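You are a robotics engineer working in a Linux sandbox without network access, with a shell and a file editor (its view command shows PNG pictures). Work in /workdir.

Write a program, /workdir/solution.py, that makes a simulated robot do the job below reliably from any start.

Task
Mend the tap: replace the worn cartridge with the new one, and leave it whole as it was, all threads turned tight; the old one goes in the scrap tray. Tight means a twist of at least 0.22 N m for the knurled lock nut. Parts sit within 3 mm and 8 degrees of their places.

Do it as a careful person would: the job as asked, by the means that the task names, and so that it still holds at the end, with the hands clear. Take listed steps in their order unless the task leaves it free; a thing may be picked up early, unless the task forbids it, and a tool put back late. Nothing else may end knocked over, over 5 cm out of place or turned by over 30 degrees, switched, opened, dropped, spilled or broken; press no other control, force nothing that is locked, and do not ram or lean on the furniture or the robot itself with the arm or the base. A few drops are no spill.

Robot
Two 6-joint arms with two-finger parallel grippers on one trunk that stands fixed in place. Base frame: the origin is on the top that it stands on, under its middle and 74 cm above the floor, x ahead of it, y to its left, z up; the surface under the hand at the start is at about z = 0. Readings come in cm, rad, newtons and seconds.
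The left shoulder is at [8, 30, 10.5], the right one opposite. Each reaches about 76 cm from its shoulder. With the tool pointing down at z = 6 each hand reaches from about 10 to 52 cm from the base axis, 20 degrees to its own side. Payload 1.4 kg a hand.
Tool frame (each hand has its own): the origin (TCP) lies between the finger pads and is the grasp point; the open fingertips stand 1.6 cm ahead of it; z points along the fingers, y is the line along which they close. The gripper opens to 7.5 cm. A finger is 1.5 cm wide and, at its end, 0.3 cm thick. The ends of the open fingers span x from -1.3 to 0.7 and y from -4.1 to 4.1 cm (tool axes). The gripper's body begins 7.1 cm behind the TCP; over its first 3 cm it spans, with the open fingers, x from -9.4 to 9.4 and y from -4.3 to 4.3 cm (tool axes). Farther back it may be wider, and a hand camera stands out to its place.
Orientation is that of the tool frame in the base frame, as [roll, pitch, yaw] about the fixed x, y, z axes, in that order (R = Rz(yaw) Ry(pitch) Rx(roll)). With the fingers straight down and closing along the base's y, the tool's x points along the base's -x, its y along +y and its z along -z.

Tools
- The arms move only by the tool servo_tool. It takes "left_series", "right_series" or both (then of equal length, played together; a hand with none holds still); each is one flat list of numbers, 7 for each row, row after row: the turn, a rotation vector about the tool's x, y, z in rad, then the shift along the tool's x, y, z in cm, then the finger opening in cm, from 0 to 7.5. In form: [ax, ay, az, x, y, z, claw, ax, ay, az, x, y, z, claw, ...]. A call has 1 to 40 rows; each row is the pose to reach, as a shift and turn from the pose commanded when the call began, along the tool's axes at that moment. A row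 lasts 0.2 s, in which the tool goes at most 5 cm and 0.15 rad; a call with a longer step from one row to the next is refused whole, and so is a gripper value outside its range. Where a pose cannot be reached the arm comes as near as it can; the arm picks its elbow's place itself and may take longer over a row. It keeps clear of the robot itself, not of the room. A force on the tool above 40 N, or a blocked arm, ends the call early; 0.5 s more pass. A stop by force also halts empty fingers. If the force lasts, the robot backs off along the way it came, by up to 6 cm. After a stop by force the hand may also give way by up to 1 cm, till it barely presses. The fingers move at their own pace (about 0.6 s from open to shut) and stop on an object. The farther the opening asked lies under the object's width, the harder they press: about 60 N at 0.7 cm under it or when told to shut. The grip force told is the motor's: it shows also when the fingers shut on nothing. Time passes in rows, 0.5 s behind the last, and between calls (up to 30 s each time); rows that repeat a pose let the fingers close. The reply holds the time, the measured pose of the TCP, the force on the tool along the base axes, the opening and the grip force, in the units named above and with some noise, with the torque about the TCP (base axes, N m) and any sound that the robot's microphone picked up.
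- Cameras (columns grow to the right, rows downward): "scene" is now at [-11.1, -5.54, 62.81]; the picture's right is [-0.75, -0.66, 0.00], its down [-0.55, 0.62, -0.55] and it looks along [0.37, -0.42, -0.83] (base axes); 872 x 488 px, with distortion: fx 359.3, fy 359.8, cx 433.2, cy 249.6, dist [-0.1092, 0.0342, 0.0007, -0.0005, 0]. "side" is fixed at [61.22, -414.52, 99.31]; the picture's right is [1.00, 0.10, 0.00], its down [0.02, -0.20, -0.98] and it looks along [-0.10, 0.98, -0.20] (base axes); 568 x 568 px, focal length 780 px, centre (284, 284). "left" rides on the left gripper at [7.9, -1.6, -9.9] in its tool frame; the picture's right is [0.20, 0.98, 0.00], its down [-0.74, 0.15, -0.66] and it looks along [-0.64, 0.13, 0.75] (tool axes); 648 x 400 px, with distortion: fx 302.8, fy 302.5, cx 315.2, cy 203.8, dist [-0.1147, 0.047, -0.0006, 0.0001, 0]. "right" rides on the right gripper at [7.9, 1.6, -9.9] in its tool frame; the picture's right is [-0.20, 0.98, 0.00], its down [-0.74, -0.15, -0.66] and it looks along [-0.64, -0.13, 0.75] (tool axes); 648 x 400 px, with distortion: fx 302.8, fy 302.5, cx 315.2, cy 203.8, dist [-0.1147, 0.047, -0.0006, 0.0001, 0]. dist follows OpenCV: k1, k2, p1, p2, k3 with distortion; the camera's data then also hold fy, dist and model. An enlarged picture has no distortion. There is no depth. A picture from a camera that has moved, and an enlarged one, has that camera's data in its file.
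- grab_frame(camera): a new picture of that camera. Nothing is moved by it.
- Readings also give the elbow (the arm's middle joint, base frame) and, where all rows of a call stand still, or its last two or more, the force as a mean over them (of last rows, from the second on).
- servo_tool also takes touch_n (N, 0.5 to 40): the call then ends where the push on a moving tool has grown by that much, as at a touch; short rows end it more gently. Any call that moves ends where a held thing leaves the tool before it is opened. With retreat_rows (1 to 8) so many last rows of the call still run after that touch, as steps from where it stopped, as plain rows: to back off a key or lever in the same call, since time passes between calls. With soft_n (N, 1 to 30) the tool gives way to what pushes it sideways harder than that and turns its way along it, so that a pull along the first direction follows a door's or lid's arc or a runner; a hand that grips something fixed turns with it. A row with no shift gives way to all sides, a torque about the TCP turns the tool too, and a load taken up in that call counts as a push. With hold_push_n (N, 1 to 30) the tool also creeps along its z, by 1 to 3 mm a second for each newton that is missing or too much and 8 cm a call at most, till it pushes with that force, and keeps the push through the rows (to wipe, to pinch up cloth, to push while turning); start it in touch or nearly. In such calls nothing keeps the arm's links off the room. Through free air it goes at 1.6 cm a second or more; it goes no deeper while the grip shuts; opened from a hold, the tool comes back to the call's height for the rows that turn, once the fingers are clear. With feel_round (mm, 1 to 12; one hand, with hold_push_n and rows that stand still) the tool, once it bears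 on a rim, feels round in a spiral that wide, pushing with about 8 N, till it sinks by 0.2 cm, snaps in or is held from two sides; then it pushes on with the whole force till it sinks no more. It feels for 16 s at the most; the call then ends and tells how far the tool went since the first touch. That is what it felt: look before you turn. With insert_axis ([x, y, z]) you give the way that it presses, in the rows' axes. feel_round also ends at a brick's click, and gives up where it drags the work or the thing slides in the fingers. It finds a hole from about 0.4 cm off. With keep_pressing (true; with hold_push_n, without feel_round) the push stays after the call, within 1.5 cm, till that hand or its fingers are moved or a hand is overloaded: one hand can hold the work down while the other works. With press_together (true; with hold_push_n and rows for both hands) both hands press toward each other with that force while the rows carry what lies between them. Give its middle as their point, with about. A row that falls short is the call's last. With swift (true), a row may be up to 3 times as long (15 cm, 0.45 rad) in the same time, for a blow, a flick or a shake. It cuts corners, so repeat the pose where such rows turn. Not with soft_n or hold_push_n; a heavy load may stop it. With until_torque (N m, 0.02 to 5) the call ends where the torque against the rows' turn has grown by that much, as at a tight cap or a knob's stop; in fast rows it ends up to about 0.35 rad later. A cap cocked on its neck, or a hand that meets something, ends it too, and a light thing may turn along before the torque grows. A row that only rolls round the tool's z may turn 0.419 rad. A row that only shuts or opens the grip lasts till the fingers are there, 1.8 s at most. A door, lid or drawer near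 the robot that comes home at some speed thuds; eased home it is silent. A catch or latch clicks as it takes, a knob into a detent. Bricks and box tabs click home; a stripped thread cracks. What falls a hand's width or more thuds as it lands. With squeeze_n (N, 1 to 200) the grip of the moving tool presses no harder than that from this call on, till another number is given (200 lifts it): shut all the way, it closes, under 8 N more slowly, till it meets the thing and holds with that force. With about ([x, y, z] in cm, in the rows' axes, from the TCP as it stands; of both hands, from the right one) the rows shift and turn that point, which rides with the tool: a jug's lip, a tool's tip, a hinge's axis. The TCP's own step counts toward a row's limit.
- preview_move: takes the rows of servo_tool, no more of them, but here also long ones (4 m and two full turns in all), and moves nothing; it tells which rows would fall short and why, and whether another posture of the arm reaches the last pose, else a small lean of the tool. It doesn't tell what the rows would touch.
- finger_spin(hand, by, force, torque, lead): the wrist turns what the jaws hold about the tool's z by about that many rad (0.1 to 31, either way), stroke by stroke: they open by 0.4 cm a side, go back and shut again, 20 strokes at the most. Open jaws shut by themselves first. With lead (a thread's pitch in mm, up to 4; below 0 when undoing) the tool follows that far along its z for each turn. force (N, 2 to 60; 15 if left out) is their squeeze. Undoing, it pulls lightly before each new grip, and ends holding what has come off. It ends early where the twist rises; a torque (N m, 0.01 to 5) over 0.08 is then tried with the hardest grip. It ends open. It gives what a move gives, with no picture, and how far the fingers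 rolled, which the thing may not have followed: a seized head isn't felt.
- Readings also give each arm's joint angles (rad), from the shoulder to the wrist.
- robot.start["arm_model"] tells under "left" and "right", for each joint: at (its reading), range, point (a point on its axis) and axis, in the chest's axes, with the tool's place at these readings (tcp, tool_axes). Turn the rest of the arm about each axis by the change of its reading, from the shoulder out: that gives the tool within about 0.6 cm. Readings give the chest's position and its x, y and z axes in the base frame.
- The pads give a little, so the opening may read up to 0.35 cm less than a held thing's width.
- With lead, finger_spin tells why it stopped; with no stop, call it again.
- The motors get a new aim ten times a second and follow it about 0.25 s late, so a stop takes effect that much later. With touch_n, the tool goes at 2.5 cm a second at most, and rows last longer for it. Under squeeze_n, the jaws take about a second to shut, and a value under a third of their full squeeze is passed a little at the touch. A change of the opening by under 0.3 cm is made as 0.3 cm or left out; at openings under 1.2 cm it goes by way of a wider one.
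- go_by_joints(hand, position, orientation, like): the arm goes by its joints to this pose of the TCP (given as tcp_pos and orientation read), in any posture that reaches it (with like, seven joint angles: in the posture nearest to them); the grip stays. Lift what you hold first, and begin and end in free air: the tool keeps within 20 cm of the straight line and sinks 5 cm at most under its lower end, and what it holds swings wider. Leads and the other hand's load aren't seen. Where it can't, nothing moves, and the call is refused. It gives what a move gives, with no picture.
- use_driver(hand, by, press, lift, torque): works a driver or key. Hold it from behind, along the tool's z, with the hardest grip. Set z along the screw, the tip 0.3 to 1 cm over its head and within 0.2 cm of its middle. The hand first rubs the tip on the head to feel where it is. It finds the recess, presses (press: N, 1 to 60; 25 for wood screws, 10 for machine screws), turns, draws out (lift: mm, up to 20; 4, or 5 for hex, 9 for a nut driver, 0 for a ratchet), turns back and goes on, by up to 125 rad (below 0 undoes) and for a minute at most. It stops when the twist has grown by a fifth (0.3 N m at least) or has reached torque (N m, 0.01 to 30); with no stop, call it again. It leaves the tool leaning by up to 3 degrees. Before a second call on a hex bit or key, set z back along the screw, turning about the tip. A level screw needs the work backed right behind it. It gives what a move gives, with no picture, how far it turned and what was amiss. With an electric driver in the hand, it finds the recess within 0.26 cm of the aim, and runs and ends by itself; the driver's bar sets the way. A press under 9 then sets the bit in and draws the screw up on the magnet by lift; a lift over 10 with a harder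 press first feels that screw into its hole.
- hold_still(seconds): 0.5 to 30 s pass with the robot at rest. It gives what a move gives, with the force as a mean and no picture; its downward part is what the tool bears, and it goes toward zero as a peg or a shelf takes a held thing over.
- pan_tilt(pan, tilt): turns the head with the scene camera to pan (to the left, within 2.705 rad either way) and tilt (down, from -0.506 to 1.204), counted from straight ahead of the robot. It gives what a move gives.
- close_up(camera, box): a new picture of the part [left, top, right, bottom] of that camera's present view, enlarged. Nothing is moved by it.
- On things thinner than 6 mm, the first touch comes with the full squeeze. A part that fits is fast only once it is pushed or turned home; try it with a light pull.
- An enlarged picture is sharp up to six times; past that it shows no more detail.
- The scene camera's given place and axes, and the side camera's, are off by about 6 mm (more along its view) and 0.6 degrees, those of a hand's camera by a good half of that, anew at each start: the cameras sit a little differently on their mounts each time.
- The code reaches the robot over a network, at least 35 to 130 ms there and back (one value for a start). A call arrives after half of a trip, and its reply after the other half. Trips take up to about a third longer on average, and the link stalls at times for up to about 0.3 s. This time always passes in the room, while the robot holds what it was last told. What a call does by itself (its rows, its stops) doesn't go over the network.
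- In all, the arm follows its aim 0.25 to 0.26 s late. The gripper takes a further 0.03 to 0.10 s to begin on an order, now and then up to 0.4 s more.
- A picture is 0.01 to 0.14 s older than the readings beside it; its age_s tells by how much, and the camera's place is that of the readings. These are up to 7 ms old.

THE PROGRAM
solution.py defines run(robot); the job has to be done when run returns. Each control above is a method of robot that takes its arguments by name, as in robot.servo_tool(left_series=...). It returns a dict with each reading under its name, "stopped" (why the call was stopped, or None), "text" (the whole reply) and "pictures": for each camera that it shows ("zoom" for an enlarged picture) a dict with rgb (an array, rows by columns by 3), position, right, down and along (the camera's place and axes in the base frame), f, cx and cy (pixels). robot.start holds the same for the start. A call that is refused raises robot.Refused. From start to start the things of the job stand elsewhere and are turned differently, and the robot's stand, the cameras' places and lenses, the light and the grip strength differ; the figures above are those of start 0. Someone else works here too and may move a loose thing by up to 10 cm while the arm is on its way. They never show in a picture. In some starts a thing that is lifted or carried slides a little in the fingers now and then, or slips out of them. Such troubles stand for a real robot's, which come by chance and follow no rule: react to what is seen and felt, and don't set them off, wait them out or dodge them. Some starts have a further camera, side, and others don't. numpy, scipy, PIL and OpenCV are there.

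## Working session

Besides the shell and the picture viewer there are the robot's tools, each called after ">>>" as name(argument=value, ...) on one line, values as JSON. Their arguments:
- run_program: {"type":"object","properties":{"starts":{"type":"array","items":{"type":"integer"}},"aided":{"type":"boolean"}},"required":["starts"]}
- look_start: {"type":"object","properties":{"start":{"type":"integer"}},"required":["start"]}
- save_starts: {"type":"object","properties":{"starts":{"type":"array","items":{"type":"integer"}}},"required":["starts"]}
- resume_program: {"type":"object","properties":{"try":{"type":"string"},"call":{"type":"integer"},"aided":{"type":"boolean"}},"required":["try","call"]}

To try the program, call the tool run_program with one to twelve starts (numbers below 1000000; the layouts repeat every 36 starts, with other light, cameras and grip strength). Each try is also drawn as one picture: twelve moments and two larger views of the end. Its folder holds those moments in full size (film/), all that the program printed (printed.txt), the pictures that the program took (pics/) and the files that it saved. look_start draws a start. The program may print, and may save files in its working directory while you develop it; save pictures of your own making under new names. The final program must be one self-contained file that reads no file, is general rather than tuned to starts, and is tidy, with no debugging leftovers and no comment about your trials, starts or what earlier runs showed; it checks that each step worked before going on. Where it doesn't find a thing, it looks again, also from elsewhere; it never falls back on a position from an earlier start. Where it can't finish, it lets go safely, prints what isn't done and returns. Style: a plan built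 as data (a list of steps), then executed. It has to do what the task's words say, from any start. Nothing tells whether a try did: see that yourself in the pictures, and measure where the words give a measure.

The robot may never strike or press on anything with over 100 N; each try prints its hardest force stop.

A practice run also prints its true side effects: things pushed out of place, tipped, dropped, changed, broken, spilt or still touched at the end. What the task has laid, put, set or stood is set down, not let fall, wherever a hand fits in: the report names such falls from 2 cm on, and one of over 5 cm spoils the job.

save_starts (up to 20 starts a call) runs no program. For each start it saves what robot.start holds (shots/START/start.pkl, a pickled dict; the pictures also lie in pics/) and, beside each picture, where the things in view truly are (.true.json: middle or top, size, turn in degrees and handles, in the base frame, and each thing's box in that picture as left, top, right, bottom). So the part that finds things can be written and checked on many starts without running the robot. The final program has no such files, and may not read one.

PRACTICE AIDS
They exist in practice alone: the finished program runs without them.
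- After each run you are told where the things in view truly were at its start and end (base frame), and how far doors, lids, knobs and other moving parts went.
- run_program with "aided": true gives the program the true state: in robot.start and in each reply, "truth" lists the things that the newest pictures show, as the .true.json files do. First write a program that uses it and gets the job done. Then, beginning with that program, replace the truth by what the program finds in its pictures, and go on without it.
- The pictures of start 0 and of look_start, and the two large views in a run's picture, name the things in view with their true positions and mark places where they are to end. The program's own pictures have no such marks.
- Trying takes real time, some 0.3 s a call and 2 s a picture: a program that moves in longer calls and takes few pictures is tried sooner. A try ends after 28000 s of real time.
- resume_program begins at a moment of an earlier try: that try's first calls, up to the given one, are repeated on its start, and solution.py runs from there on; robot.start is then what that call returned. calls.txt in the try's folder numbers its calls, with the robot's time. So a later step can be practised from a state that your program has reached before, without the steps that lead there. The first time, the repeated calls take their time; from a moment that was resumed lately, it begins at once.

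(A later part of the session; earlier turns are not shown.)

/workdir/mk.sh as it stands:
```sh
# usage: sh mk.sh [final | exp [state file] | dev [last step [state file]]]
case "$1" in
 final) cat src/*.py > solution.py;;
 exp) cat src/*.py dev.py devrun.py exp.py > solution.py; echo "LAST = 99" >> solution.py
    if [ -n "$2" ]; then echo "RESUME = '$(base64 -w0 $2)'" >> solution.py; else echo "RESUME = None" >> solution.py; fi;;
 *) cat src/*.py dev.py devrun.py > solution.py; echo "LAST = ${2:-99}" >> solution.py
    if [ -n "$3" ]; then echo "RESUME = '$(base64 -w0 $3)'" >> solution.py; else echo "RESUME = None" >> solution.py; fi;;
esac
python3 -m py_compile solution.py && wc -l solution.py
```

```bash
cd /workdir && cat src/g_handle.py
```

```text
# ---------------------------------------------------------------- moving, looking and handling

SQUEEZE = 45
CARRY_HEIGHT = 8.6
APPROACH = 3.5
SLIDE = 1.2                 # room left under a carried part, in case it slides in the fingers


class Handling(Workplace):
    """Getting about the bench, finding parts, and picking them up and laying them down."""

    scene_gain = None

    # Moving

    def use(self, hand):
        """Makes this the working hand; the first time, it is calibrated on the tap."""
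        if self.hand not in (None, hand):
            self.withdraw()
        self.hand = hand
        bearing, distance = hand.polar(self.tap.p)
        middle = hand.at_polar(bearing, min(distance, 29), 16.5)
        for turn, beyond in ((0, 4.5), (0.6, 2), (-0.6, 0), (0, -2.5), (0.3, 4.5), (-0.3, 2)):
            if len(hand.views) >= 3:
                return
            yaw = self.view_yaw() + turn
            self.travel(pointing_down(yaw, middle + rot(yaw * UP) @ (beyond, 0, 0)), margin=1.2, opening=7.5)
            if hand.mount_seen or hand.find_mount():
                hand.sight_tap(hand.look(), self.tap, 1.5 if hand.views else 4.5)
        if len(hand.views) < 2:
            raise Trouble("the hand's camera doesn't find the tap")

    def travel(self, goal, margin=0.9, opening=None):
        """Goes to goal in an arc that keeps near the arm's foot, above everything on the way."""
        hand, start, ends = self.hand, self.hand.tool, []
        for pose in (start, goal):
            bearing, distance = hand.polar(pose.p)
            ends.append(np.r_[bearing, distance, wrap(pose.yaw - bearing), rotvec(pointing_down(pose.yaw).R.T @ pose.R)])
        way = np.linalg.norm(goal.p[:2] - start.p[:2]) + 9 * np.linalg.norm((ends[1] - ends[0])[2:])
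        points, blocks, path, heights = hand_points(max(hand.width, opening or 0)), self.blocks(), [], []
        if self.held:
            points = np.vstack([points, self.in_hand @ self.held.corners, self.in_hand @ self.held.filling])
            margin += SLIDE
        for bearing, distance, swivel, *lean in np.linspace(*ends, int(way / 1.2) + 2):
            distance = min(distance, max(27, *(end[1] - 30 * abs(bearing - end[0]) for end in ends)))
            path.append(pointing_down(bearing + swivel, hand.at_polar(bearing, distance, 0)) @ Pose(rot(lean)))
            beside, above = np.hstack([gaps(path[-1] @ points, block) for block in blocks])
            floor = CARRY_HEIGHT - (path[-1] @ points)[:, 2].min() if way > 3 else min(start.p[2], goal.p[2])
            heights.append(max(floor, margin - above[beside < 1.6].min(initial=99)))
        heights = maximum_filter1d(np.maximum(heights, np.linspace(start.p[2], goal.p[2], len(path))), 3)
        heights = np.minimum(np.maximum.accumulate(heights), np.maximum.accumulate(heights[::-1])[::-1])
        poses = [pose.shifted(z * UP) for pose, z in zip(path, heights)] + [goal]
        if self.check(hand.follow(poses, opening, turn=0.14)):
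            raise Trouble("the hand met something on its way")

    def move(self, goal, **options):
        """A straight move. Returns whether a touch or a torque ended it early."""
        return self.check(self.hand.go(goal, **options))

    def check(self, reply):
        part = self.held
        if part and not self.grips(part):
            self.lose(part)
            self.hand.set_opening(min(self.hand.width + 0.6, 7.5))
            raise Trouble(f"the {part.name} slipped out of the fingers")
        return bool(reply["stopped"])

    def sink(self, goal, heights, touch=11, way=UP):
        """Lowers the tool by stages to these heights over goal. Returns whether it met nothing.

        The joints' friction sets the tool off to one side as it sinks; each stage steers against that."""
        for height in heights:
            self.hand.take_up_lag()
            if self.move(goal.shifted(height * way), step=0.4, touch_n=touch, hold=0):
                return False
        return True

    def rise_to(self, height):
        tool = self.hand.tool
        self.move(tool.shifted(max(height - tool.p[2], 0) * UP), step=0.8)

    def withdraw(self):
        """Takes the hand out to its own side."""
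        bearing = 0.7 if self.hand.side == "left" else -0.7
        self.travel(pointing_down(bearing, self.hand.at_polar(bearing, 23, 16.5)), opening=None if self.held else 7.5)

    # Looking

    def scene(self):
        picture = self.robot.grab_frame(camera="scene")["pictures"]["scene"]
        if self.scene_gain is None:
            self.scene_gain = white_balance(Shot(picture))
        return Shot(picture, self.scene_gain)

    def scene_views(self):
        """Pictures of the scene camera, with the head turned this way and that and the arm elsewhere."""
        for again in (False, True):
            if again and self.hand:
                self.withdraw()
            for pan in (0.0, -0.6, 0.6):
                self.robot.pan_tilt(pan=pan, tilt=1.05)
                yield self.scene()

    def look(self):
        shot = self.hand.look()
        if np.linalg.norm((self.hand.tool.p - self.tap.p)[:2]) < 12:
            shot = self.hand.sight_tap(shot, self.tap) or shot
        if shot.pose.p[2] > 14:
            self.note(shot, self.hand)
        return shot

    def sight(self):
        hand = self.hand
        shot = hand.sight_tap(hand.look(), self.tap) or hand.sight_tap(hand.look(), self.tap, 3)
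        if shot is None:
            raise Trouble("the hand's camera has lost the tap")
        return shot

    def over_tap(self, opening):
        self.use(self.fitter)
        top = max([STEM_TOP] + [height + part.height for part, height in self.fitted.items()])
        self.travel(pointing_down(self.view_yaw(), self.tap.p + (top + 2.5) * UP), opening=opening)
        return self.sight()

    def close_fit(self, shot, part, guesses, axes, spreads, reach=0.7):
        """Fits the part in a close-up, from one guess after another till one of them is borne out."""
        zoom = self.hand.zoom(shot, np.vstack([surroundings(part, guess, reach) for guess in guesses]))
        fits = []
        for guess in guesses:
            fits.append(fit_part(zoom, part, guess, axes, spreads, self.screens(part), reach))
            if fits[-1].support > 0.7:
                break
        return max(fits, key=lambda fit: fit.support)

    def measure_held(self, shot=None):
        """Measures how the held part sits between the fingers. Returns whether it could be made out."""
        shot, part, tool = shot or self.look(), self.held, self.hand.tool
        axis, across = unit(self.in_hand.R[:, 2] * [1, 0, 1]), np.array([0.0, 1.0, 0.0])
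        turn, pinch = turn_between(self.in_hand.R[:, 2], axis) @ self.in_hand.R, self.in_hand @ part.pinch * [1, 0, 1]
        axes = tool.R @ np.column_stack([np.cross(across, axis), across, axis])
        for pitches, enough in (((0, 0.15, -0.15, 0.35, -0.35), 0.5), (np.arange(-1.5, 1.6, 0.25), 0.42)):
            guesses = [tool @ Pose(rot(pitch * across) @ turn, pinch) @ Pose(p=-part.pinch) for pitch in sorted(pitches, key=abs)]
            fit = self.close_fit(shot, part, guesses, axes, IN_FINGERS)
            if fit.support > enough:
                self.in_hand = tool.inv() @ fit.pose
                return True
        return False

    def on_tap(self, part):
        """Looks whether the part sits square on the tap. If so, notes its height and returns its pose against its seat."""
        self.forget(part)
        self.fitted[part] = part.seat
        guesses = [self.on_axis(height) for height in np.arange(part.seat, part.entry + 0.5, 0.9)]
        fit = self.close_fit(self.over_tap(7.5), part, guesses, self.tap.R, ON_TAP)
        seen = self.on_axis(part.seat).inv() @ fit.pose
        if fit.support < 0.55 or seen.tilt > 0.15 or np.linalg.norm(seen.p[:2]) > 0.5 or (part is LEVER and abs(seen.yaw) > 0.4):
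            return self.lose(part)
        self.fitted[part] = max(fit.pose.p[2], part.seat)
        return seen

    def refit(self, part, enough=0.62, reaches=(0.7, 2.0)):
        """Measures the loose part, unless it is hidden. Returns whether it may be there; if not, it counts as lost."""
        shot, known = self.look(), self.loose[part]
        if in_view(shot, known @ part.filling, self.screens(part)).mean() < 0.35:
            return True
        for reach in reaches:
            fit = self.close_fit(shot, part, [known], np.eye(3), LYING if known.tilt > 0.01 else STANDING, reach)
            if fit.support > enough and right_colour(shot, part, fit.pose, self.screens(part)):
                self.lay(part, fit.pose)
                return True
        self.lose(part)
        return False

    # Searching

    def merit(self, part, fit):
        return fit.support * self.plausibility(part, fit.pose)

    def sightings(self, part, view, around, reach):
        """Goes to view and returns what looks like the part within reach of a place, the likeliest first."""
        self.travel(view, opening=7.5)
        shot, screens, merit, found = self.look(), self.screens(part), functools.partial(self.merit, part), []
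        for group in likely_poses(shot, part, self.places_near(around, reach), screens):
            zoom = self.hand.zoom(shot, np.vstack([surroundings(part, pose, 0.7) for pose in group]))
            fits = sorted((fit_lying(shot, zoom, part, pose, screens) for pose in group), key=merit, reverse=True)
            if merit(fits[0]) > 0.42:
                found.append(Sighting(zoom, screens, fits[:4]))
            if merit(fits[0]) > 0.74:
                break
        return sorted(found, key=lambda sighting: -merit(sighting.fits[0]))

    def bear_out(self, part, sighting):
        """Looks from other sides at what was sighted. Returns whether it is the part, which then counts as found."""
        place, merit = sighting.fits[0].pose @ part.middle, functools.partial(self.merit, part)
        others = (view for view in self.lookouts(place)
                  if np.linalg.norm((view @ self.hand.mount).p - sighting.shot.pose.p) > 7)
        for view in itertools.islice(others, 2):
            for second in self.sightings(part, view, place, 3.5)[:1]:
                fit, sighting = max(agreed(part, sighting, second), key=merit, default=None), second
                if fit and merit(fit) > 0.53:
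                    self.lay(part, fit.pose)
                    return True
        return False

    def places_to_search(self, part):
        """Where the part was last, where the scene camera shows something new, then farther and farther round."""
        around = self.lost[part]
        yield from [around]
        self.withdraw()
        shot = self.scene()
        self.note(shot)
        places = (blue_things(shot) if part is NEW else []) + self.bench.newcomers()
        yield from sorted(places, key=lambda place: np.linalg.norm(place - around))[:5]
        places = around + np.vstack([circle(5, 12), circle(10, 25)])
        yield from places[self.bench.room()[cell_of(places)] > -3]

    def search(self, part):
        """Finds the part if it is lost."""
        if part not in self.lost or (np.linalg.norm(self.lost[part] - self.tap.p) < 5 and self.on_tap(part)):
            return
        for place in self.places_to_search(part):
            self.use(self.hand_for(place, self.hand))
            for view in itertools.islice(self.lookouts(place), 2):
                if any(self.bear_out(part, sighting) for sighting in self.sightings(part, view, place, 14)[:2]):
                    return
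        raise Trouble(f"the {part.name} isn't to be found")

    # Picking up and laying down

    def grips(self, part):
        return -0.55 < self.hand.width - part.width < 0.3

    def shut_on(self, part, squeeze=SQUEEZE):
        """Shuts the fingers. Returns whether they have the part; if not, they open again."""
        opening = self.hand.opening
        self.hand.set_opening(0.0, squeeze_n=squeeze)
        if self.grips(part):
            return True
        self.hand.set_opening(opening)
        return False

    def hover(self, part, grasp):
        """The tool's pose back from a grasp and above the loose part."""
        back = grasp @ Pose(p=-APPROACH * UP)
        return back.shifted(max((self.loose[part] @ part.corners)[:, 2].max() + 2.8 - back.p[2], 7.5 - back.p[2], 1) * UP)

    def back_off(self, part):
        hover = self.hover(part, self.hand.tool)
        self.check(self.hand.follow([self.hand.tool @ Pose(p=-APPROACH * UP), hover], step=0.8))

    def pick_up(self, part, preferred):
        """Takes the loose part, unless it turns out to be lost."""
        self.use(self.hand_for(self.loose[part].p, preferred))
        grasp = self.best_grasp(part)
        for _ in range(3):
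            self.travel(self.hover(part, grasp), opening=part.opening)
            if not self.refit(part):
                return self.failed_grasps.append(grasp)
            grasp = self.best_grasp(part)
            if np.linalg.norm(self.hand.tool.twist_to(self.hover(part, grasp)) * [4, 4, 4, 1, 1, 0]) < 1.6:
                break
        else:
            self.travel(self.hover(part, grasp))
        if self.close_in(part, grasp):
            self.hold(part)
            self.rise_to(self.hand.tool.p[2] + 1.5)
            self.measure_held()
            self.failed_grasps.clear()

    def close_in(self, part, grasp):
        """Brings the fingers round the loose part and shuts them. Returns whether that worked; if not, backs off."""
        hover, way, pinch = self.hover(part, grasp), -grasp.R[:, 2], self.loose[part] @ part.pinch
        self.move(hover, opening=self.opening_for(part, grasp), hold=0)
        if self.sink(grasp, [APPROACH], way=way) and self.sink(grasp, [1.0], way=way) and self.refit(part, 0.5, [0.7]):
            grasp = grasp.shifted(self.loose[part] @ part.pinch - pinch)
            self.sink(grasp, (0.45, 0.05), touch=8, way=way)
            if (self.hand.tool.p - grasp.p) @ way < 0.4 and self.shut_on(part):
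                return True
        self.failed_grasps.append(grasp)
        self.hand.follow([self.hand.tool @ Pose(p=-2 * UP), hover], step=0.8)
        return False

    def carry_over(self, spot):
        """Carries the held part over the spot and looks. Returns the picture."""
        self.travel((spot @ self.letting_go()[0]).shifted(CARRY_HEIGHT * UP))
        shot = self.look()
        self.measure_held(shot)
        return shot

    def lay_down(self, spot):
        """Lowers the held part onto the spot till it bears, lets go, backs off and looks at it."""
        part, goal = self.held, spot @ self.letting_go()[0]
        if self.move(goal.shifted(1.7 * UP), step=0.5, touch_n=11, hold=0):
            self.rise_to(goal.p[2] + CARRY_HEIGHT)
            raise Trouble(f"something is in the way of the {part.name}")
        for _ in range(4):
            before = self.hand.tool.p[2]
            self.move(goal.shifted(-1.2 * UP), step=0.15, touch_n=6, hold=0)
            if self.hand.tool.p[2] > before - 0.2:
                break
        pose = self.held_pose()
        self.lay(part, settled(part, pose, (pose @ part.corners)[:, 2].min()))
        self.hand.set_opening(part.opening)
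        self.back_off(part)
        self.refit(part)

    def set_aside(self, taker):
        """Lays the held part on a free spot of the bench, as near to upright as the grip allows."""
        self.note(self.scene())
        for _ in range(4):
            spot = self.spot_aside(taker)
            self.carry_over(spot)
            if self.room_at([spot])[0] > 0.3:
                return self.lay_down(spot)
        raise Trouble(f"no spot for the {self.held.name} stays free")
```

```bash
cd /workdir && cat src/f_work.py
```

```text
# ---------------------------------------------------------------- what is known of the workplace

REACH = 46
LOOKOUT_HEIGHT = 16.2
STANDING = [0.02, 0.02, 0.3, 2, 2, 1]
LYING = [0.15, 0.15, 0.2, 1, 1, 1]
IN_FINGERS = [0.015, 0.1, 0.3, 0.5, 0.05, 0.5]
ON_TAP = [0.06, 0.06, 0.2, 0.2, 0.15, 0.4]


class Trouble(Exception):
    """A step didn't work; it may be tried again."""


class Workplace:
    """Where everything is, and the choices that follow from that. Each part is fitted, loose, lost or held."""

    def __init__(self, robot):
        self.robot = robot
        self.hands = [Hand(robot, side) for side in ("left", "right")]
        self.hand = self.fitter = self.tap = self.tray = None
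        self.fitted = {part: part.seat for part in (WORN, NUT, RING, DOME, LEVER)}      # heights on the tap
        self.loose = {}                                                                 # poses
        self.lost = {}                                                                  # last known places
        self.held = self.in_hand = None
        self.bench = Bench()
        self.failed_grasps = []

    # The parts' whereabouts

    def on_axis(self, height):
        return self.tap.shifted(height * UP)

    def held_pose(self):
        return self.hand.tool @ self.in_hand

    def placed(self, but=None):
        poses = {part: self.on_axis(height) for part, height in self.fitted.items()} | self.loose
        return {part: pose for part, pose in poses.items() if part is not but}

    def forget(self, part):
        for record in (self.fitted, self.loose, self.lost):
            record.pop(part, None)
        if self.held is part:
            self.held = None

    def hold(self, part):
        self.in_hand = self.hand.tool.inv() @ self.placed()[part]
        self.forget(part)
        self.held = part

    def lay(self, part, pose):
        if part is RING and pose.tilt > np.pi / 2:
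            pose = pose @ Pose(rot((np.pi, 0, 0)), part.height * UP)
        self.forget(part)
        self.loose[part] = upright(pose.yaw, pose.p) if pose.tilt < 0.12 else pose

    def lose(self, part):
        pose = self.held_pose() if self.held is part else self.placed()[part]
        self.forget(part)
        self.lost[part] = pose @ part.middle * [1, 1, 0]

    def stands_free(self, part, taker):
        """Whether the part stands upright on the bench, apart from other things and within the taker's reach."""
        pose = self.loose.get(part)
        return (pose is not None and pose.tilt < 0.01 and taker.polar(pose.p)[1] < REACH
                and clearance(pose @ part.corners, self.blocks(but=part)) > 0.6)

    def in_tray(self, part):
        return part in self.loose and np.all(np.abs(self.tray.inv() @ self.loose[part] @ part.middle) < TRAY + [-1.5, -1.5, 2])

    # What is in the way

    def blocks(self, but=None):
        """The known things on the bench, as upright blocks."""
        blocks = [Block(self.tap @ Pose(p=(x, 0, 0)), *shape) for x, *shape in TAP_BLOCKS]
        if self.tray:
            a, b, top = TRAY - [0.25, 0.25, 0]
            blocks.append(Block(self.tray, (a, b), 0, TRAY_FLOOR))
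            blocks += [Block(self.tray @ Pose(p=(x, y, 0)), (a - abs(x), b - abs(y)), 0.3, top)
                       for x, y in ((a, 0), (-a, 0), (0, b), (0, -b))]
        return blocks + [block_round(pose @ piece) for part, pose in self.placed(but).items() for piece in part.solid.pieces]

    def robot_blocks(self):
        """The head's pole, the arms' feet and the idle hand."""
        posts = [(0, 0)] + [hand.chain.points[0, :2] for hand in self.hands]
        return ([Block(upright(0, (*post, 0)), (2, 2), 3.5, 40) for post in posts]
                + [Block(upright(hand.tool.yaw, hand.tool.p), (9, 4), 2, 40) for hand in self.hands if hand is not self.hand])

    def screens(self, part):
        """The placed solids that may hide the part from the hand's camera, the fingers first."""
        return [self.hand.fingers(), (self.tap, TAP_BODY)] + [(pose, other.solid) for other, pose in self.placed(part).items()]

    def note(self, shot, own=None):
        """Enters a picture in the bench's map; own is the hand whose camera took it, if any."""
        pieces = [piece for hand in self.hands if hand is not own for piece in hand.pieces()]
        carried = ([own.fingers()] if own else []) + ([(self.held_pose(), self.held.solid)] if self.held else [])
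        pieces += [place @ piece for place, solid in carried for piece in solid.pieces]
        self.bench.note(shot, self.blocks(), pieces, 30 if own else np.inf)

    # Choosing hands and views

    def hand_for(self, point, preferred):
        """The preferred hand if it reaches the point, else the nearer one."""
        return preferred if preferred.polar(point)[1] < REACH else min(self.hands, key=lambda hand: hand.polar(point)[1])

    def view_yaw(self):
        """The tool's yaw at which its camera sees the tap's board broadside."""
        bearing = self.hand.polar(self.tap.p)[0]
        return bearing + 0.9 * wrap(self.tap.yaw - bearing, np.pi)

    def lookouts(self, place):
        """Poses of the tool from which its camera sees the place, from different sides."""
        hand = self.hand
        for yaw in hand.polar(place)[0] + np.array([0.6, -0.6, 0, 1.3, -1.3]):
            for back in (3, 0, 6, -3, 9, 13, 17):
                view = pointing_down(yaw, place * [1, 1, 0] + rot(yaw * UP) @ (-back, 0, LOOKOUT_HEIGHT))
                points = view @ hand_points(7.5)
                if (14 < hand.polar(view.p)[1] < 33 and clearance(points, self.robot_blocks()) > 0
                        and self.bench.clearance(points) > 0 and hand.reaches(view, lean=0.2)):
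                    yield view
                    break

    def places_near(self, around, reach):
        """Points near a place on which a part may have come to rest: on the bench, and up the things on it."""
        ground = GROUND[::5, ::5][(np.linalg.norm(BENCH_GRID - around[:2], axis=-1) < reach)[::5, ::5]]
        ground = ground[self.bench.room()[cell_of(ground)] > -4]
        tops = np.max([block.top * (gaps(ground, block)[0] < 2) for block in self.blocks()], axis=0)
        return np.array([point + z * UP for point, top in zip(ground, tops) for z in np.arange(0, top + 0.1, 1.8)]).reshape(-1, 3)

    def plausibility(self, part, pose):
        """How likely it is that the part has come to rest so: flat on the bench, or else low down against something."""
        points = pose @ part.filling
        apart = 1 - np.mean(np.any([solid.inside(place.inv() @ points) for place, solid in self.screens(part)[1:]], axis=0))
        if abs((pose @ part.corners)[:, 2].min()) < 1.3 and np.max(flat_rests(part) @ pose.R[2]) > np.cos(0.2):
            return apart
        propped = clearance(points, self.blocks(but=part)) < 1.2
        return apart * (0.92 - 0.015 * points[:, 2].mean()) * (1 if propped else 0.75)

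    # Choosing grips

    @staticmethod
    def grasp_at(part, pose, yaw):
        return pointing_down(yaw, pose.p + part.grip * UP)

    def tool_for(self, pose, yaw):
        """The tool's pose that puts the held part at pose; of its like turns, the one nearest to yaw."""
        spare = wrap(yaw - (pose @ self.in_hand.inv()).yaw)
        spare = 0.0 if self.held is LEVER else spare - wrap(spare, np.pi) if self.held.keyed else spare
        return pose @ upright(spare) @ self.in_hand.inv()

    def held_straight(self):
        """Whether the held part sits in the fingers so that it can be fitted."""
        part, (x, _, z) = self.held, self.in_hand.p
        turn = wrap(self.tool_for(self.tap, self.view_yaw()).yaw - self.view_yaw())
        return (-self.in_hand.R[2, 2] > np.cos(0.13) and abs(x) < 0.65 and -0.4 < z - part.grip < 0.8
                and not (part is LEVER and abs(turn) > 0.8))

    def grasps(self, part, pose, yaw):
        """The tool's rotations, positions and yaws for all grips of the part at pose, and their costs on a bare bench.

        A grip is cheap if it is near the yaw, leans little, and lets the part be stood up and fitted."""
        turns, places, costs = grips_of(part)
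        turns, places = pose.R @ turns, pose @ places
        yaws = np.arctan2(-turns[:, 0, 1], turns[:, 1, 1])
        lowest = (turns[:, 2] @ hand_points(part.opening).T).min(axis=1) + places[:, 2]
        costs = (costs + slant_cost(turns[:, 2, 2], turns[:, 2, 1]) + 0.3 * np.abs(wrap(yaws - yaw))
                 + 25 * np.maximum(min((pose @ part.corners)[:, 2].min(), 0.3) + 0.1 - lowest, 0))
        if pose.tilt < 0.5:
            turn = wrap(self.tap.yaw + yaws - pose.yaw - self.view_yaw(), np.pi if part.keyed else 2 * np.pi)
            costs += np.abs(turn) * {LEVER: 3, NEW: 1.5, DOME: 1.5, RING: 0.5}.get(part, 0)
        return turns, places, yaws, costs

    def best_grasp(self, part):
        """The tool's pose for the loose part: a cheap grip that is clear of other things and hasn't just failed."""
        hand, pose = self.hand, self.loose[part]
        turns, places, yaws, costs = self.grasps(part, pose, hand.tool.yaw)
        swivels = np.abs(wrap(yaws - hand.polar(pose.p)[0]))
        costs += 0.15 * swivels + 99 * (swivels > 2)
        for failed in self.failed_grasps:
            costs += 4 * ((np.linalg.norm(places - failed.p, axis=1) < 1.5) & (np.sum(turns * failed.R, axis=(1, 2)) > 2.85))
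        near, own = np.argsort(costs)[:3000], hand_points(part.least_opening)
        sight_line = np.linspace(0.2, 0.8, 7)[:, None] * (hand.mount.p - 2 * UP)
        points, sight_line = (local @ turns[near].transpose(0, 2, 1) + places[near, None]
                              for local in (np.vstack([own, own - 3 * UP]), sight_line))
        blocks = self.blocks(but=part) + self.robot_blocks()
        gap = clearance(points, blocks)
        costs = (costs[near] + 25 * np.maximum(0.25 - gap, 0) + 2 * np.maximum(1.5 - gap, 0)
                 + 2 * (clearance(sight_line, blocks) < 0) + np.clip(1.5 - self.bench.clearance(points), 0, 4))
        for grip in filter(None, (fitting_grip(part, i) for i in near[np.argsort(costs)[:np.sum(costs < 50)]])):
            if hand.reaches(pose @ grip, lean=0.06):
                return pose @ grip
        raise Trouble(f"the fingers can't get at the {part.name}")

    def opening_for(self, part, grasp):
        """How wide the fingers may be at this grasp."""
        roomy = clearance(grasp @ hand_points(part.opening), self.blocks(but=part)) > 0.7
        return part.opening if roomy else part.least_opening

    # Choosing where to let go

    def letting_go(self):
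        """The tool's poses for laying the held part on the origin and for taking it up from there."""
        part, grip = self.held, self.in_hand.inv()
        pose = Pose(turn_between(rests(part)[0][rest_costs(part, grip.R[None], grip.p[None]).argmin()], UP))
        pose = upright(-(pose @ grip).yaw) @ pose
        pose = pose.shifted(-np.r_[(pose @ part.pinch)[:2], (pose @ part.corners)[:, 2].min()])
        lying = settled(part, pose, 0)
        regrip = next(filter(None, (fitting_grip(part, i) for i in np.argsort(self.grasps(part, lying, 0)[3]))))
        return pose @ grip, lying @ regrip

    def room_at(self, spots):
        """For each spot (an upright pose), the least gap that is left round the held part and the hand."""
        tools = self.letting_go()
        turns, places = np.array([spot.R.T for spot in spots]), np.array([spot.p for spot in spots])[:, None]
        part = tools[0] @ self.in_hand @ self.held.filling[:40]
        part = np.vstack([part, tools[0] @ self.in_hand @ self.held.corners]) @ turns + places
        hand = np.vstack([tool @ hand_points(self.held.opening) for tool in tools]) @ turns + places
        blocks = [block for block in self.blocks() if block.top > places[0, 0, 2] + 0.3]
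        return np.min([clearance(part, blocks) - 0.5, self.bench.clearance(part) - 0.3,
                       clearance(hand, blocks + self.robot_blocks()), self.bench.clearance(hand) + 0.5], axis=0)

    def best_spot(self, ground, costs):
        """Of the points of ground, with their costs, the roomiest and handiest for the held part; as an upright pose."""
        hand, tools = self.hand, self.letting_go()
        bearings, distances = np.reshape([hand.polar(point) for point in ground], (-1, 2)).T
        costs = costs + 1.5 * np.maximum(distances - 33, 0)
        order, swivels = np.argsort(costs), np.arange(-1.8, 1.81, 0.3)
        for near in (order[i:i + 250] for i in range(0, len(order), 250)):
            spots = [upright(bearings[i] + swivel, ground[i]) for i in near for swivel in swivels]
            room = self.room_at(spots)
            for i in np.argsort((costs[near, None] + 2 * np.abs(swivels)).ravel() + 5 * np.maximum(3.5 - room, 0)):
                if room[i] > 0.9 and all(hand.reaches(spots[i] @ tool, lean=0.05) for tool in tools):
                    return spots[i]
        raise Trouble(f"there is no room for the {self.held.name}")

    def spot_aside(self, taker):
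        """A spot on the bench near the tap, within the taker's reach; if need be, room is left for handing over."""
        ground = GROUND[::3, ::3].reshape(-1, 3)
        ground = ground[(self.bench.room()[cell_of(ground)] > 2.5) & (clearance(ground[:, None], self.blocks()) > 2.5)]
        distances = {hand: np.array([hand.polar(point)[1] for point in ground]) for hand in self.hands}
        costs = np.linalg.norm(ground - self.tap.p, axis=1) + 1.5 * np.maximum(distances[taker] - 36, 0)
        if not self.held.keyed and any(pose and taker.polar(pose.p)[1] > REACH - 1 for pose in (self.tray, self.loose.get(NEW))):
            costs += 3 * np.clip(REACH + 2 - np.max(list(distances.values()), axis=0), 0, 8)
        if (self.letting_go()[0] @ self.in_hand).tilt > 0.5:
            taker = self.hand
        fine = np.all([(distances[hand] > 17) & (distances[hand] < REACH - 3) for hand in (self.hand, taker)], axis=0)
        return self.best_spot(ground[fine], costs[fine])

    def spot_in_tray(self):
        offsets = corners_of((-2, -1, 0, 1, 2), (-1, 0, 1), [TRAY_FLOOR])
        return self.best_spot(self.tray @ offsets, 2 * np.linalg.norm(offsets, axis=1))
```

```bash
cd /workdir && sh mk.sh final && cp solution.py final_v4.py && cat lg.sh dl.sh
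```

```text
2080 solution.py
# lg.sh RUN_start FROMCALL TOCALL : compact log
awk -v a=$2 -v b=$3 '{ if ($1 ~ /^[0-9]+$/) n=$1; if (n>=a && n<=b) print }' runs/$1/log.txt | sed -e 's/; the commanded.*//' -e "s/{'touch_n': \([0-9]*\)}/t\1/" -e 's/ cpu [0-9.]*//' -e 's/  */ /g' | cut -c1-${4:-170}
# dl.sh RUN_start [maxlines] : what happened after each drop
awk '/^==/{if($2!=st)d=0; st=$2} /DROP/{d=1} {if(d)print}' runs/$1/log.txt | grep -E 'DROP|MOVED|!!|bear_out|grasp|spot|TOUCH|sup 0.[0-5]|TRUTH' | grep -vE '!! TROUBLE.*slipped|touch_n.: (6|20)' | sed -e 's/ cpu [0-9.]*//' -e 's/  */ /g' -e 's/| tool.*//' -e 's/; the commanded.*//' -e 's/tilt \[[^]]*\] //' -e 's/ Tz.*touch_n.: / t/' -e 's/\(worn cartridge\|new cartridge\|red ring\|lock nut\) \(at\|sup\)/\2/' | awk '/grasp/{g=$0; next} /fit#/{split($1,a,"#"); if(a[2]==l)next; l=a[2]} {if(g) print g; g=""; print}' | cut -c1-125 | head -${2:-40}
```

>>> run_program(starts=[73,75,76,77,79,80,81,84,85,86,89,90])

```text
start 73: the program ran to its end; ended at 543 s after 357 calls; force stops 0; side effects: none; picture: runs/028_start73/film.png
truly, at the start (base frame, cm): new cartridge middle [34.4, -18.8, 3.8], turned -64.0 degrees; chrome dome cover middle [23.5, -10.0, 7.5], turned -90.0 degrees; tap lever middle [19.9, -10.0, 11.3], turned -90.0 degrees; scrap tray top [36.9, -31.8, 0.4], turned -25.0 degrees; scrap tray middle [36.9, -31.8, 1.4], turned -25.0 degrees; shower head carton middle [50.0, 42.0, 4.0], turned -99.0 degrees; cartridge carton middle [58.0, -41.0, 4.8], turned -99.0 degrees; leaflet middle [58.8, -3.0, 13.3], turned -88.0 degrees; shower hose carton middle [52.0, -62.0, 3.0], turned -99.0 degrees
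truly, at the end (base frame, cm): new cartridge middle [23.5, -10.0, 7.4], turned -90.0 degrees; chrome dome cover middle [23.5, -10.0, 7.5], turned -79.0 degrees; tap lever middle [19.9, -9.9, 11.3], turned -91.0 degrees; worn cartridge middle [37.3, -32.4, 4.2], turned -83.0 degrees; scrap tray top [36.9, -31.8, 0.4], turned -25.0 degrees; shower head carton middle [50.0, 42.0, 4.0], turned -99.0 degrees; scrap tray middle [36.9, -31.8, 1.4], turned -25.0 degrees; shower hose carton middle [52.0, -62.0, 3.0], turned -99.0 degrees; cartridge carton middle [58.0, -41.0, 4.8], turned -99.0 degrees; leaflet middle [58.8, -3.0, 13.3], turned -88.0 degrees
The tap is mended.

start 75: the program ran to its end; ended at 597 s after 381 calls; force stops 0; side effects: none; picture: runs/028_start75/film.png
truly, at the start (base frame, cm): new cartridge middle [29.8, -26.2, 3.8], turned 6.0 degrees; chrome dome cover middle [23.5, -10.0, 7.5], turned -90.0 degrees; tap lever middle [19.9, -10.0, 11.3], turned -90.0 degrees; scrap tray top [34.6, -40.2, 0.4], turned -69.0 degrees; scrap tray middle [34.6, -40.2, 1.4], turned -69.0 degrees; shower head carton middle [50.0, 42.0, 4.0], turned -99.0 degrees; cartridge carton middle [58.0, -41.0, 4.8], turned -99.0 degrees; leaflet middle [57.8, -3.0, 13.3], turned -83.0 degrees; shower hose carton middle [52.0, -62.0, 3.0], turned -99.0 degrees
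truly, at the end (base frame, cm): new cartridge middle [23.5, -10.0, 7.4], turned 90.0 degrees; chrome dome cover middle [23.5, -10.0, 7.5], turned -93.0 degrees; tap lever middle [19.9, -10.0, 11.3], turned -90.0 degrees; worn cartridge middle [34.7, -40.7, 4.2], turned -118.0 degrees; scrap tray top [34.6, -40.2, 0.4], turned -69.0 degrees; shower head carton middle [50.0, 42.0, 4.0], turned -99.0 degrees; scrap tray middle [34.6, -40.2, 1.4], turned -69.0 degrees; shower hose carton middle [52.0, -62.0, 3.0], turned -99.0 degrees; cartridge carton middle [58.0, -41.0, 4.8], turned -99.0 degrees; leaflet middle [57.8, -3.0, 13.3], turned -83.0 degrees
The tap is mended.

start 76: the program ran to its end; ended at 824 s after 484 calls; force stops 0; side effects: none; picture: runs/028_start76/film.png
truly, at the start (base frame, cm): new cartridge middle [32.8, -21.2, 3.8], turned -37.0 degrees; chrome dome cover middle [23.5, -20.0, 7.5], turned -90.0 degrees; tap lever middle [19.9, -20.0, 11.3], turned -90.0 degrees; scrap tray top [16.9, -49.6, 0.4], turned -113.0 degrees; leaflet middle [52.1, -20.7, 13.3], turned -106.0 degrees; shower head carton middle [50.0, 32.0, 4.0], turned -99.0 degrees; cartridge carton middle [58.0, -51.0, 4.8], turned -99.0 degrees; scrap tray middle [16.9, -49.6, 1.4], turned -113.0 degrees
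truly, at the end (base frame, cm): new cartridge middle [23.5, -20.0, 7.4], turned -89.0 degrees; chrome dome cover middle [23.5, -20.0, 7.5], turned -87.0 degrees; tap lever middle [19.9, -20.0, 11.3], turned -90.0 degrees; worn cartridge middle [17.5, -50.6, 4.2], turned -156.0 degrees; scrap tray top [16.9, -49.6, 0.4], turned -113.0 degrees; shower head carton middle [50.0, 32.0, 4.0], turned -99.0 degrees; scrap tray middle [16.9, -49.6, 1.4], turned -113.0 degrees; cartridge carton middle [58.0, -51.0, 4.8], turned -99.0 degrees; leaflet middle [52.1, -20.7, 13.3], turned -106.0 degrees; shower hose carton middle [52.0, -72.0, 3.0], turned -99.0 degrees
screw the lock nut tight: the lock nut doesn't sit right
The tap is mended.

start 77: the program ran to its end; ended at 713 s after 482 calls; force stops 0; side effects: none; picture: runs/028_start77/film.png
truly, at the start (base frame, cm): new cartridge middle [28.2, -39.2, 3.8], turned -141.0 degrees; chrome dome cover middle [23.5, -20.0, 7.5], turned -90.0 degrees; tap lever middle [19.9, -20.0, 11.3], turned -90.0 degrees; scrap tray top [14.5, -53.4, 0.4], turned -62.0 degrees; shower head carton middle [50.0, 32.0, 4.0], turned -99.0 degrees; leaflet middle [57.4, -21.1, 13.3], turned -102.0 degrees; cartridge carton middle [58.0, -51.0, 4.8], turned -99.0 degrees; scrap tray middle [14.5, -53.4, 1.4], turned -62.0 degrees
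truly, at the end (base frame, cm): new cartridge middle [23.5, -20.0, 7.4], turned -90.0 degrees; chrome dome cover middle [23.5, -20.0, 7.5], turned -86.0 degrees; tap lever middle [19.9, -20.0, 11.3], turned -90.0 degrees; worn cartridge middle [14.3, -53.4, 4.2], turned 164.0 degrees; scrap tray top [14.5, -53.4, 0.4], turned -62.0 degrees; shower head carton middle [50.0, 32.0, 4.0], turned -99.0 degrees; scrap tray middle [14.5, -53.4, 1.4], turned -62.0 degrees; cartridge carton middle [58.0, -51.0, 4.8], turned -99.0 degrees; shower hose carton middle [52.0, -72.0, 3.0], turned -99.0 degrees; leaflet middle [57.4, -21.1, 13.3], turned -102.0 degrees
screw the lock nut tight: the lock nut slipped out of the fingers
The tap is mended.

start 79: the program ran to its end; ended at 545 s after 349 calls; force stops 0; side effects: none; picture: runs/028_start79/film.png
truly, at the start (base frame, cm): new cartridge middle [33.3, -19.9, 3.8], turned -124.0 degrees; chrome dome cover middle [23.5, -20.0, 7.5], turned -90.0 degrees; tap lever middle [19.9, -20.0, 11.3], turned -90.0 degrees; scrap tray top [19.4, -43.9, 0.4], turned 83.0 degrees; shower head carton middle [50.0, 32.0, 4.0], turned -99.0 degrees; leaflet middle [59.8, -11.7, 13.3], turned -93.0 degrees; scrap tray middle [19.4, -43.9, 1.4], turned 83.0 degrees; cartridge carton middle [58.0, -51.0, 4.8], turned -99.0 degrees
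truly, at the end (base frame, cm): new cartridge middle [23.5, -20.1, 7.4], turned -90.0 degrees; chrome dome cover middle [23.5, -20.0, 7.5], turned -98.0 degrees; tap lever middle [19.9, -20.0, 11.3], turned -90.0 degrees; worn cartridge middle [19.7, -43.9, 4.2], turned -90.0 degrees; scrap tray top [19.4, -43.9, 0.4], turned 83.0 degrees; shower head carton middle [50.0, 32.0, 4.0], turned -99.0 degrees; scrap tray middle [19.4, -43.9, 1.4], turned 83.0 degrees; cartridge carton middle [58.0, -51.0, 4.8], turned -99.0 degrees; shower hose carton middle [52.0, -72.0, 3.0], turned -99.0 degrees
The tap is mended.

start 80: the program ran to its end; ended at 540 s after 345 calls; force stops 0; side effects: none; picture: runs/028_start80/film.png
truly, at the start (base frame, cm): new cartridge middle [34.9, -24.4, 3.8], turned 130.0 degrees; chrome dome cover middle [23.5, -20.0, 7.5], turned -90.0 degrees; tap lever middle [19.9, -20.0, 11.3], turned -90.0 degrees; scrap tray top [14.6, -53.4, 0.4], turned -53.0 degrees; shower head carton middle [50.0, 32.0, 4.0], turned -99.0 degrees; leaflet middle [58.2, -7.4, 13.3], turned -101.0 degrees; cartridge carton middle [58.0, -51.0, 4.8], turned -99.0 degrees; scrap tray middle [14.6, -53.4, 1.4], turned -53.0 degrees
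truly, at the end (base frame, cm): new cartridge middle [23.5, -20.0, 7.4], turned 91.0 degrees; chrome dome cover middle [23.5, -20.0, 7.5], turned -88.0 degrees; tap lever middle [19.9, -20.0, 11.3], turned -90.0 degrees; worn cartridge middle [14.3, -54.0, 4.2], turned 180.0 degrees; scrap tray top [14.6, -53.4, 0.4], turned -53.0 degrees; shower head carton middle [50.0, 32.0, 4.0], turned -99.0 degrees; scrap tray middle [14.6, -53.4, 1.4], turned -53.0 degrees; cartridge carton middle [58.0, -51.0, 4.8], turned -99.0 degrees; leaflet middle [58.2, -7.4, 13.3], turned -101.0 degrees; shower hose carton middle [52.0, -72.0, 3.0], turned -99.0 degrees
The tap is mended.

start 81: the program ran to its end; ended at 562 s after 359 calls; force stops 0; side effects: none; picture: runs/028_start81/film.png
truly, at the start (base frame, cm): new cartridge middle [34.5, -34.0, 3.8], turned -8.0 degrees; chrome dome cover middle [23.5, -10.0, 7.5], turned -90.0 degrees; tap lever middle [19.9, -10.0, 11.3], turned -90.0 degrees; scrap tray top [23.4, -34.6, 0.4], turned -96.0 degrees; shower head carton middle [50.0, 42.0, 4.0], turned -99.0 degrees; scrap tray middle [23.4, -34.6, 1.4], turned -96.0 degrees; cartridge carton middle [58.0, -41.0, 4.8], turned -99.0 degrees; leaflet middle [52.9, -6.9, 13.3], turned -82.0 degrees; shower hose carton middle [52.0, -62.0, 3.0], turned -99.0 degrees
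truly, at the end (base frame, cm): new cartridge middle [23.6, -10.0, 7.4], turned -91.0 degrees; chrome dome cover middle [23.5, -10.0, 7.5], turned -87.0 degrees; tap lever middle [19.9, -10.0, 11.3], turned -91.0 degrees; worn cartridge middle [23.3, -34.3, 4.2], turned -42.0 degrees; scrap tray top [23.4, -34.6, 0.4], turned -96.0 degrees; shower head carton middle [50.0, 42.0, 4.0], turned -99.0 degrees; scrap tray middle [23.4, -34.6, 1.4], turned -96.0 degrees; shower hose carton middle [52.0, -62.0, 3.0], turned -99.0 degrees; cartridge carton middle [58.0, -41.0, 4.8], turned -99.0 degrees; leaflet middle [52.9, -6.9, 13.3], turned -82.0 degrees
The tap is mended.

start 84: the program ran to its end; ended at 0 s after 6 calls; force stops 0; side effects: none; picture: runs/028_start84/film.png
truly, at the start (base frame, cm): new cartridge middle [38.4, -8.6, 3.8], turned -19.0 degrees; chrome dome cover middle [23.5, -10.0, 7.5], turned -90.0 degrees; tap lever middle [19.9, -10.0, 11.3], turned -90.0 degrees; scrap tray top [31.9, -36.6, 0.4], turned -91.0 degrees; scrap tray middle [31.9, -36.6, 1.4], turned -91.0 degrees; shower head carton middle [50.0, 42.0, 4.0], turned -99.0 degrees; cartridge carton middle [58.0, -41.0, 4.8], turned -99.0 degrees; leaflet middle [55.6, -12.2, 13.3], turned -81.0 degrees; shower hose carton middle [52.0, -62.0, 3.0], turned -99.0 degrees
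truly, at the end (base frame, cm): new cartridge middle [38.4, -8.6, 3.8], turned -19.0 degrees; chrome dome cover middle [23.5, -10.0, 7.5], turned -90.0 degrees; tap lever middle [19.9, -10.0, 11.3], turned -90.0 degrees; scrap tray top [31.9, -36.6, 0.4], turned -91.0 degrees; scrap tray middle [31.9, -36.6, 1.4], turned -91.0 degrees; shower head carton middle [50.0, 42.0, 4.0], turned -99.0 degrees; cartridge carton middle [58.0, -41.0, 4.8], turned -99.0 degrees; leaflet middle [55.6, -12.2, 13.3], turned -81.0 degrees; shower hose carton middle [52.0, -62.0, 3.0], turned -99.0 degrees
find the tap: no such method
find the tap: no such method
find the tap: no such method
find the tap: no such method
find the tap: no such method
find the tap: no such method
Not done: find the tap; pull off the lever; put the lever aside; pull off the dome; put the dome aside; lift off the red ring; put the red ring aside; unscrew the lock nut; put the lock nut aside; draw out the worn cartridge; put the worn cartridge in the scrap tray; put in the new cartridge; screw the lock nut tight; put on the red ring; press on the dome; press on the lever; take the hand away.

start 85: the program ran to its end; ended at 650 s after 453 calls; force stops 0; side effects: none; picture: runs/028_start85/film.png
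truly, at the start (base frame, cm): new cartridge middle [14.2, -0.7, 3.8], turned -174.0 degrees; chrome dome cover middle [23.5, -10.0, 7.5], turned -90.0 degrees; tap lever middle [19.9, -10.0, 11.3], turned -90.0 degrees; scrap tray top [25.8, -33.0, 0.4], turned -67.0 degrees; shower head carton middle [50.0, 42.0, 4.0], turned -99.0 degrees; leaflet middle [53.5, -9.7, 13.3], turned -105.0 degrees; scrap tray middle [25.8, -33.0, 1.4], turned -67.0 degrees; cartridge carton middle [58.0, -41.0, 4.8], turned -99.0 degrees; shower hose carton middle [52.0, -62.0, 3.0], turned -99.0 degrees
truly, at the end (base frame, cm): new cartridge middle [23.6, -10.0, 7.4], turned 90.0 degrees; chrome dome cover middle [23.5, -10.0, 7.5], turned -92.0 degrees; tap lever middle [19.9, -10.1, 11.3], turned -89.0 degrees; worn cartridge middle [26.1, -32.9, 4.2], turned -105.0 degrees; scrap tray top [25.8, -33.0, 0.4], turned -67.0 degrees; shower head carton middle [50.0, 42.0, 4.0], turned -99.0 degrees; scrap tray middle [25.8, -33.0, 1.4], turned -67.0 degrees; shower hose carton middle [52.0, -62.0, 3.0], turned -99.0 degrees; cartridge carton middle [58.0, -41.0, 4.8], turned -99.0 degrees; leaflet middle [53.5, -9.7, 13.3], turned -105.0 degrees
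The tap is mended.

start 86: the program ran to its end; ended at 595 s after 388 calls; force stops 0; side effects: none; picture: runs/028_start86/film.png
truly, at the start (base frame, cm): new cartridge middle [32.4, -35.0, 3.8], turned -119.0 degrees; chrome dome cover middle [23.5, -20.0, 7.5], turned -90.0 degrees; tap lever middle [19.9, -20.0, 11.3], turned -90.0 degrees; scrap tray top [18.2, -46.7, 0.4], turned -116.0 degrees; shower head carton middle [50.0, 32.0, 4.0], turned -99.0 degrees; leaflet middle [62.6, -21.2, 13.3], turned -91.0 degrees; cartridge carton middle [58.0, -51.0, 4.8], turned -99.0 degrees; scrap tray middle [18.2, -46.7, 1.4], turned -116.0 degrees
truly, at the end (base frame, cm): new cartridge middle [23.5, -20.0, 7.4], turned -90.0 degrees; chrome dome cover middle [23.5, -20.0, 7.5], turned -91.0 degrees; tap lever middle [19.9, -20.0, 11.3], turned -90.0 degrees; worn cartridge middle [18.3, -47.2, 4.2], turned -149.0 degrees; scrap tray top [18.2, -46.7, 0.4], turned -116.0 degrees; shower head carton middle [50.0, 32.0, 4.0], turned -99.0 degrees; scrap tray middle [18.2, -46.7, 1.4], turned -116.0 degrees; cartridge carton middle [58.0, -51.0, 4.8], turned -99.0 degrees; shower hose carton middle [52.0, -72.0, 3.0], turned -99.0 degrees; leaflet middle [62.6, -21.2, 13.3], turned -91.0 degrees
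The tap is mended.

start 89: the program ran to its end; ended at 549 s after 361 calls; force stops 0; side effects: none; picture: runs/028_start89/film.png
truly, at the start (base frame, cm): new cartridge middle [33.8, -41.1, 3.8], turned -117.0 degrees; chrome dome cover middle [23.5, -20.0, 7.5], turned -90.0 degrees; tap lever middle [19.9, -20.0, 11.3], turned -90.0 degrees; scrap tray top [16.9, -47.0, 0.4], turned -111.0 degrees; shower head carton middle [50.0, 32.0, 4.0], turned -99.0 degrees; leaflet middle [59.6, -12.9, 13.3], turned -94.0 degrees; cartridge carton middle [58.0, -51.0, 4.8], turned -99.0 degrees; scrap tray middle [16.9, -47.0, 1.4], turned -111.0 degrees
truly, at the end (base frame, cm): new cartridge middle [23.5, -20.0, 7.4], turned -89.0 degrees; chrome dome cover middle [23.5, -20.0, 7.5], turned -88.0 degrees; tap lever middle [19.9, -20.0, 11.3], turned -90.0 degrees; worn cartridge middle [17.1, -47.4, 4.2], turned -155.0 degrees; scrap tray top [16.9, -47.0, 0.4], turned -111.0 degrees; shower head carton middle [50.0, 32.0, 4.0], turned -99.0 degrees; scrap tray middle [16.9, -47.0, 1.4], turned -111.0 degrees; cartridge carton middle [58.0, -51.0, 4.8], turned -99.0 degrees; shower hose carton middle [52.0, -72.0, 3.0], turned -99.0 degrees
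put in the new cartridge: the new cartridge slipped out of the fingers
The tap is mended.

start 90: the program ran to its end; ended at 605 s after 402 calls; force stops 0; side effects: none; picture: runs/028_start90/film.png
truly, at the start (base frame, cm): new cartridge middle [29.1, 13.3, 3.8], turned 166.0 degrees; chrome dome cover middle [13.5, 10.0, 7.5], turned -90.0 degrees; tap lever middle [9.9, 10.0, 11.3], turned -90.0 degrees; scrap tray top [15.4, -11.9, 0.4], turned -109.0 degrees; cartridge carton middle [48.0, -21.0, 4.8], turned -99.0 degrees; shower hose carton middle [42.0, -42.0, 3.0], turned -99.0 degrees; leaflet middle [52.2, 8.9, 13.3], turned -89.0 degrees; scrap tray middle [15.4, -11.9, 1.4], turned -109.0 degrees; shower head carton middle [40.0, 62.0, 4.0], turned -99.0 degrees
truly, at the end (base frame, cm): new cartridge middle [13.5, 10.0, 7.4], turned 90.0 degrees; chrome dome cover middle [13.5, 10.0, 7.5], turned -86.0 degrees; tap lever middle [9.9, 10.0, 11.3], turned -89.0 degrees; worn cartridge middle [15.7, -11.6, 4.2], turned -91.0 degrees; scrap tray top [15.4, -11.9, 0.4], turned -109.0 degrees; cartridge carton middle [48.0, -21.0, 4.8], turned -99.0 degrees; shower hose carton middle [42.0, -42.0, 3.0], turned -99.0 degrees; shower head carton middle [40.0, 62.0, 4.0], turned -99.0 degrees; scrap tray middle [15.4, -11.9, 1.4], turned -109.0 degrees; leaflet middle [52.2, 8.9, 13.3], turned -89.0 degrees
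unscrew the lock nut: the fingers missed the lock nut
The tap is mended.
```

```bash
cd /workdir; ls runs/028_start84 runs/028_start84/*/ | head -40; cat runs/028_start84/calls.txt; cat runs/028_start84/printed.txt | head; head -8 runs/028_start85/calls.txt | cut -c1-200
```

```text
runs/028_start84:
film
film.png
pics
printed.txt
solution.py

runs/028_start84/film/:
00_0s.png
01_0s.png
02_0s.png
03_0s.png
04_0s.png
05_0s.png
06_0s.png
07_0s.png
08_0s.png
09_0s.png
10_0s.png
11_0s.png

runs/028_start84/pics/:
000_left.json
000_left.png
000_right.json
000_right.png
000_scene.json
000_scene.png
000_side.json
000_side.png
find the tap: no such method
find the tap: no such method
find the tap: no such method
find the tap: no such method
find the tap: no such method
find the tap: no such method
Not done: find the tap; pull off the lever; put the lever aside; pull off the dome; put the dome aside; lift off the red ring; put the red ring aside; unscrew the lock nut; put the lock nut aside; draw out the worn cartridge; put the worn cartridge in the scrap tray; put in the new cartridge; screw the lock nut tight; put on the red ring; press on the dome; press on the lever; take the hand away.
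1 1.7 s pan_tilt
2 1.7 s grab_frame
3 2.5 s close_up
4 2.6 s close_up
5 5.5 s servo_tool
6 5.5 s grab_frame
7 5.6 s close_up
8 5.7 s grab_framecat: runs/028_start84/calls.txt: No such file or directory
```

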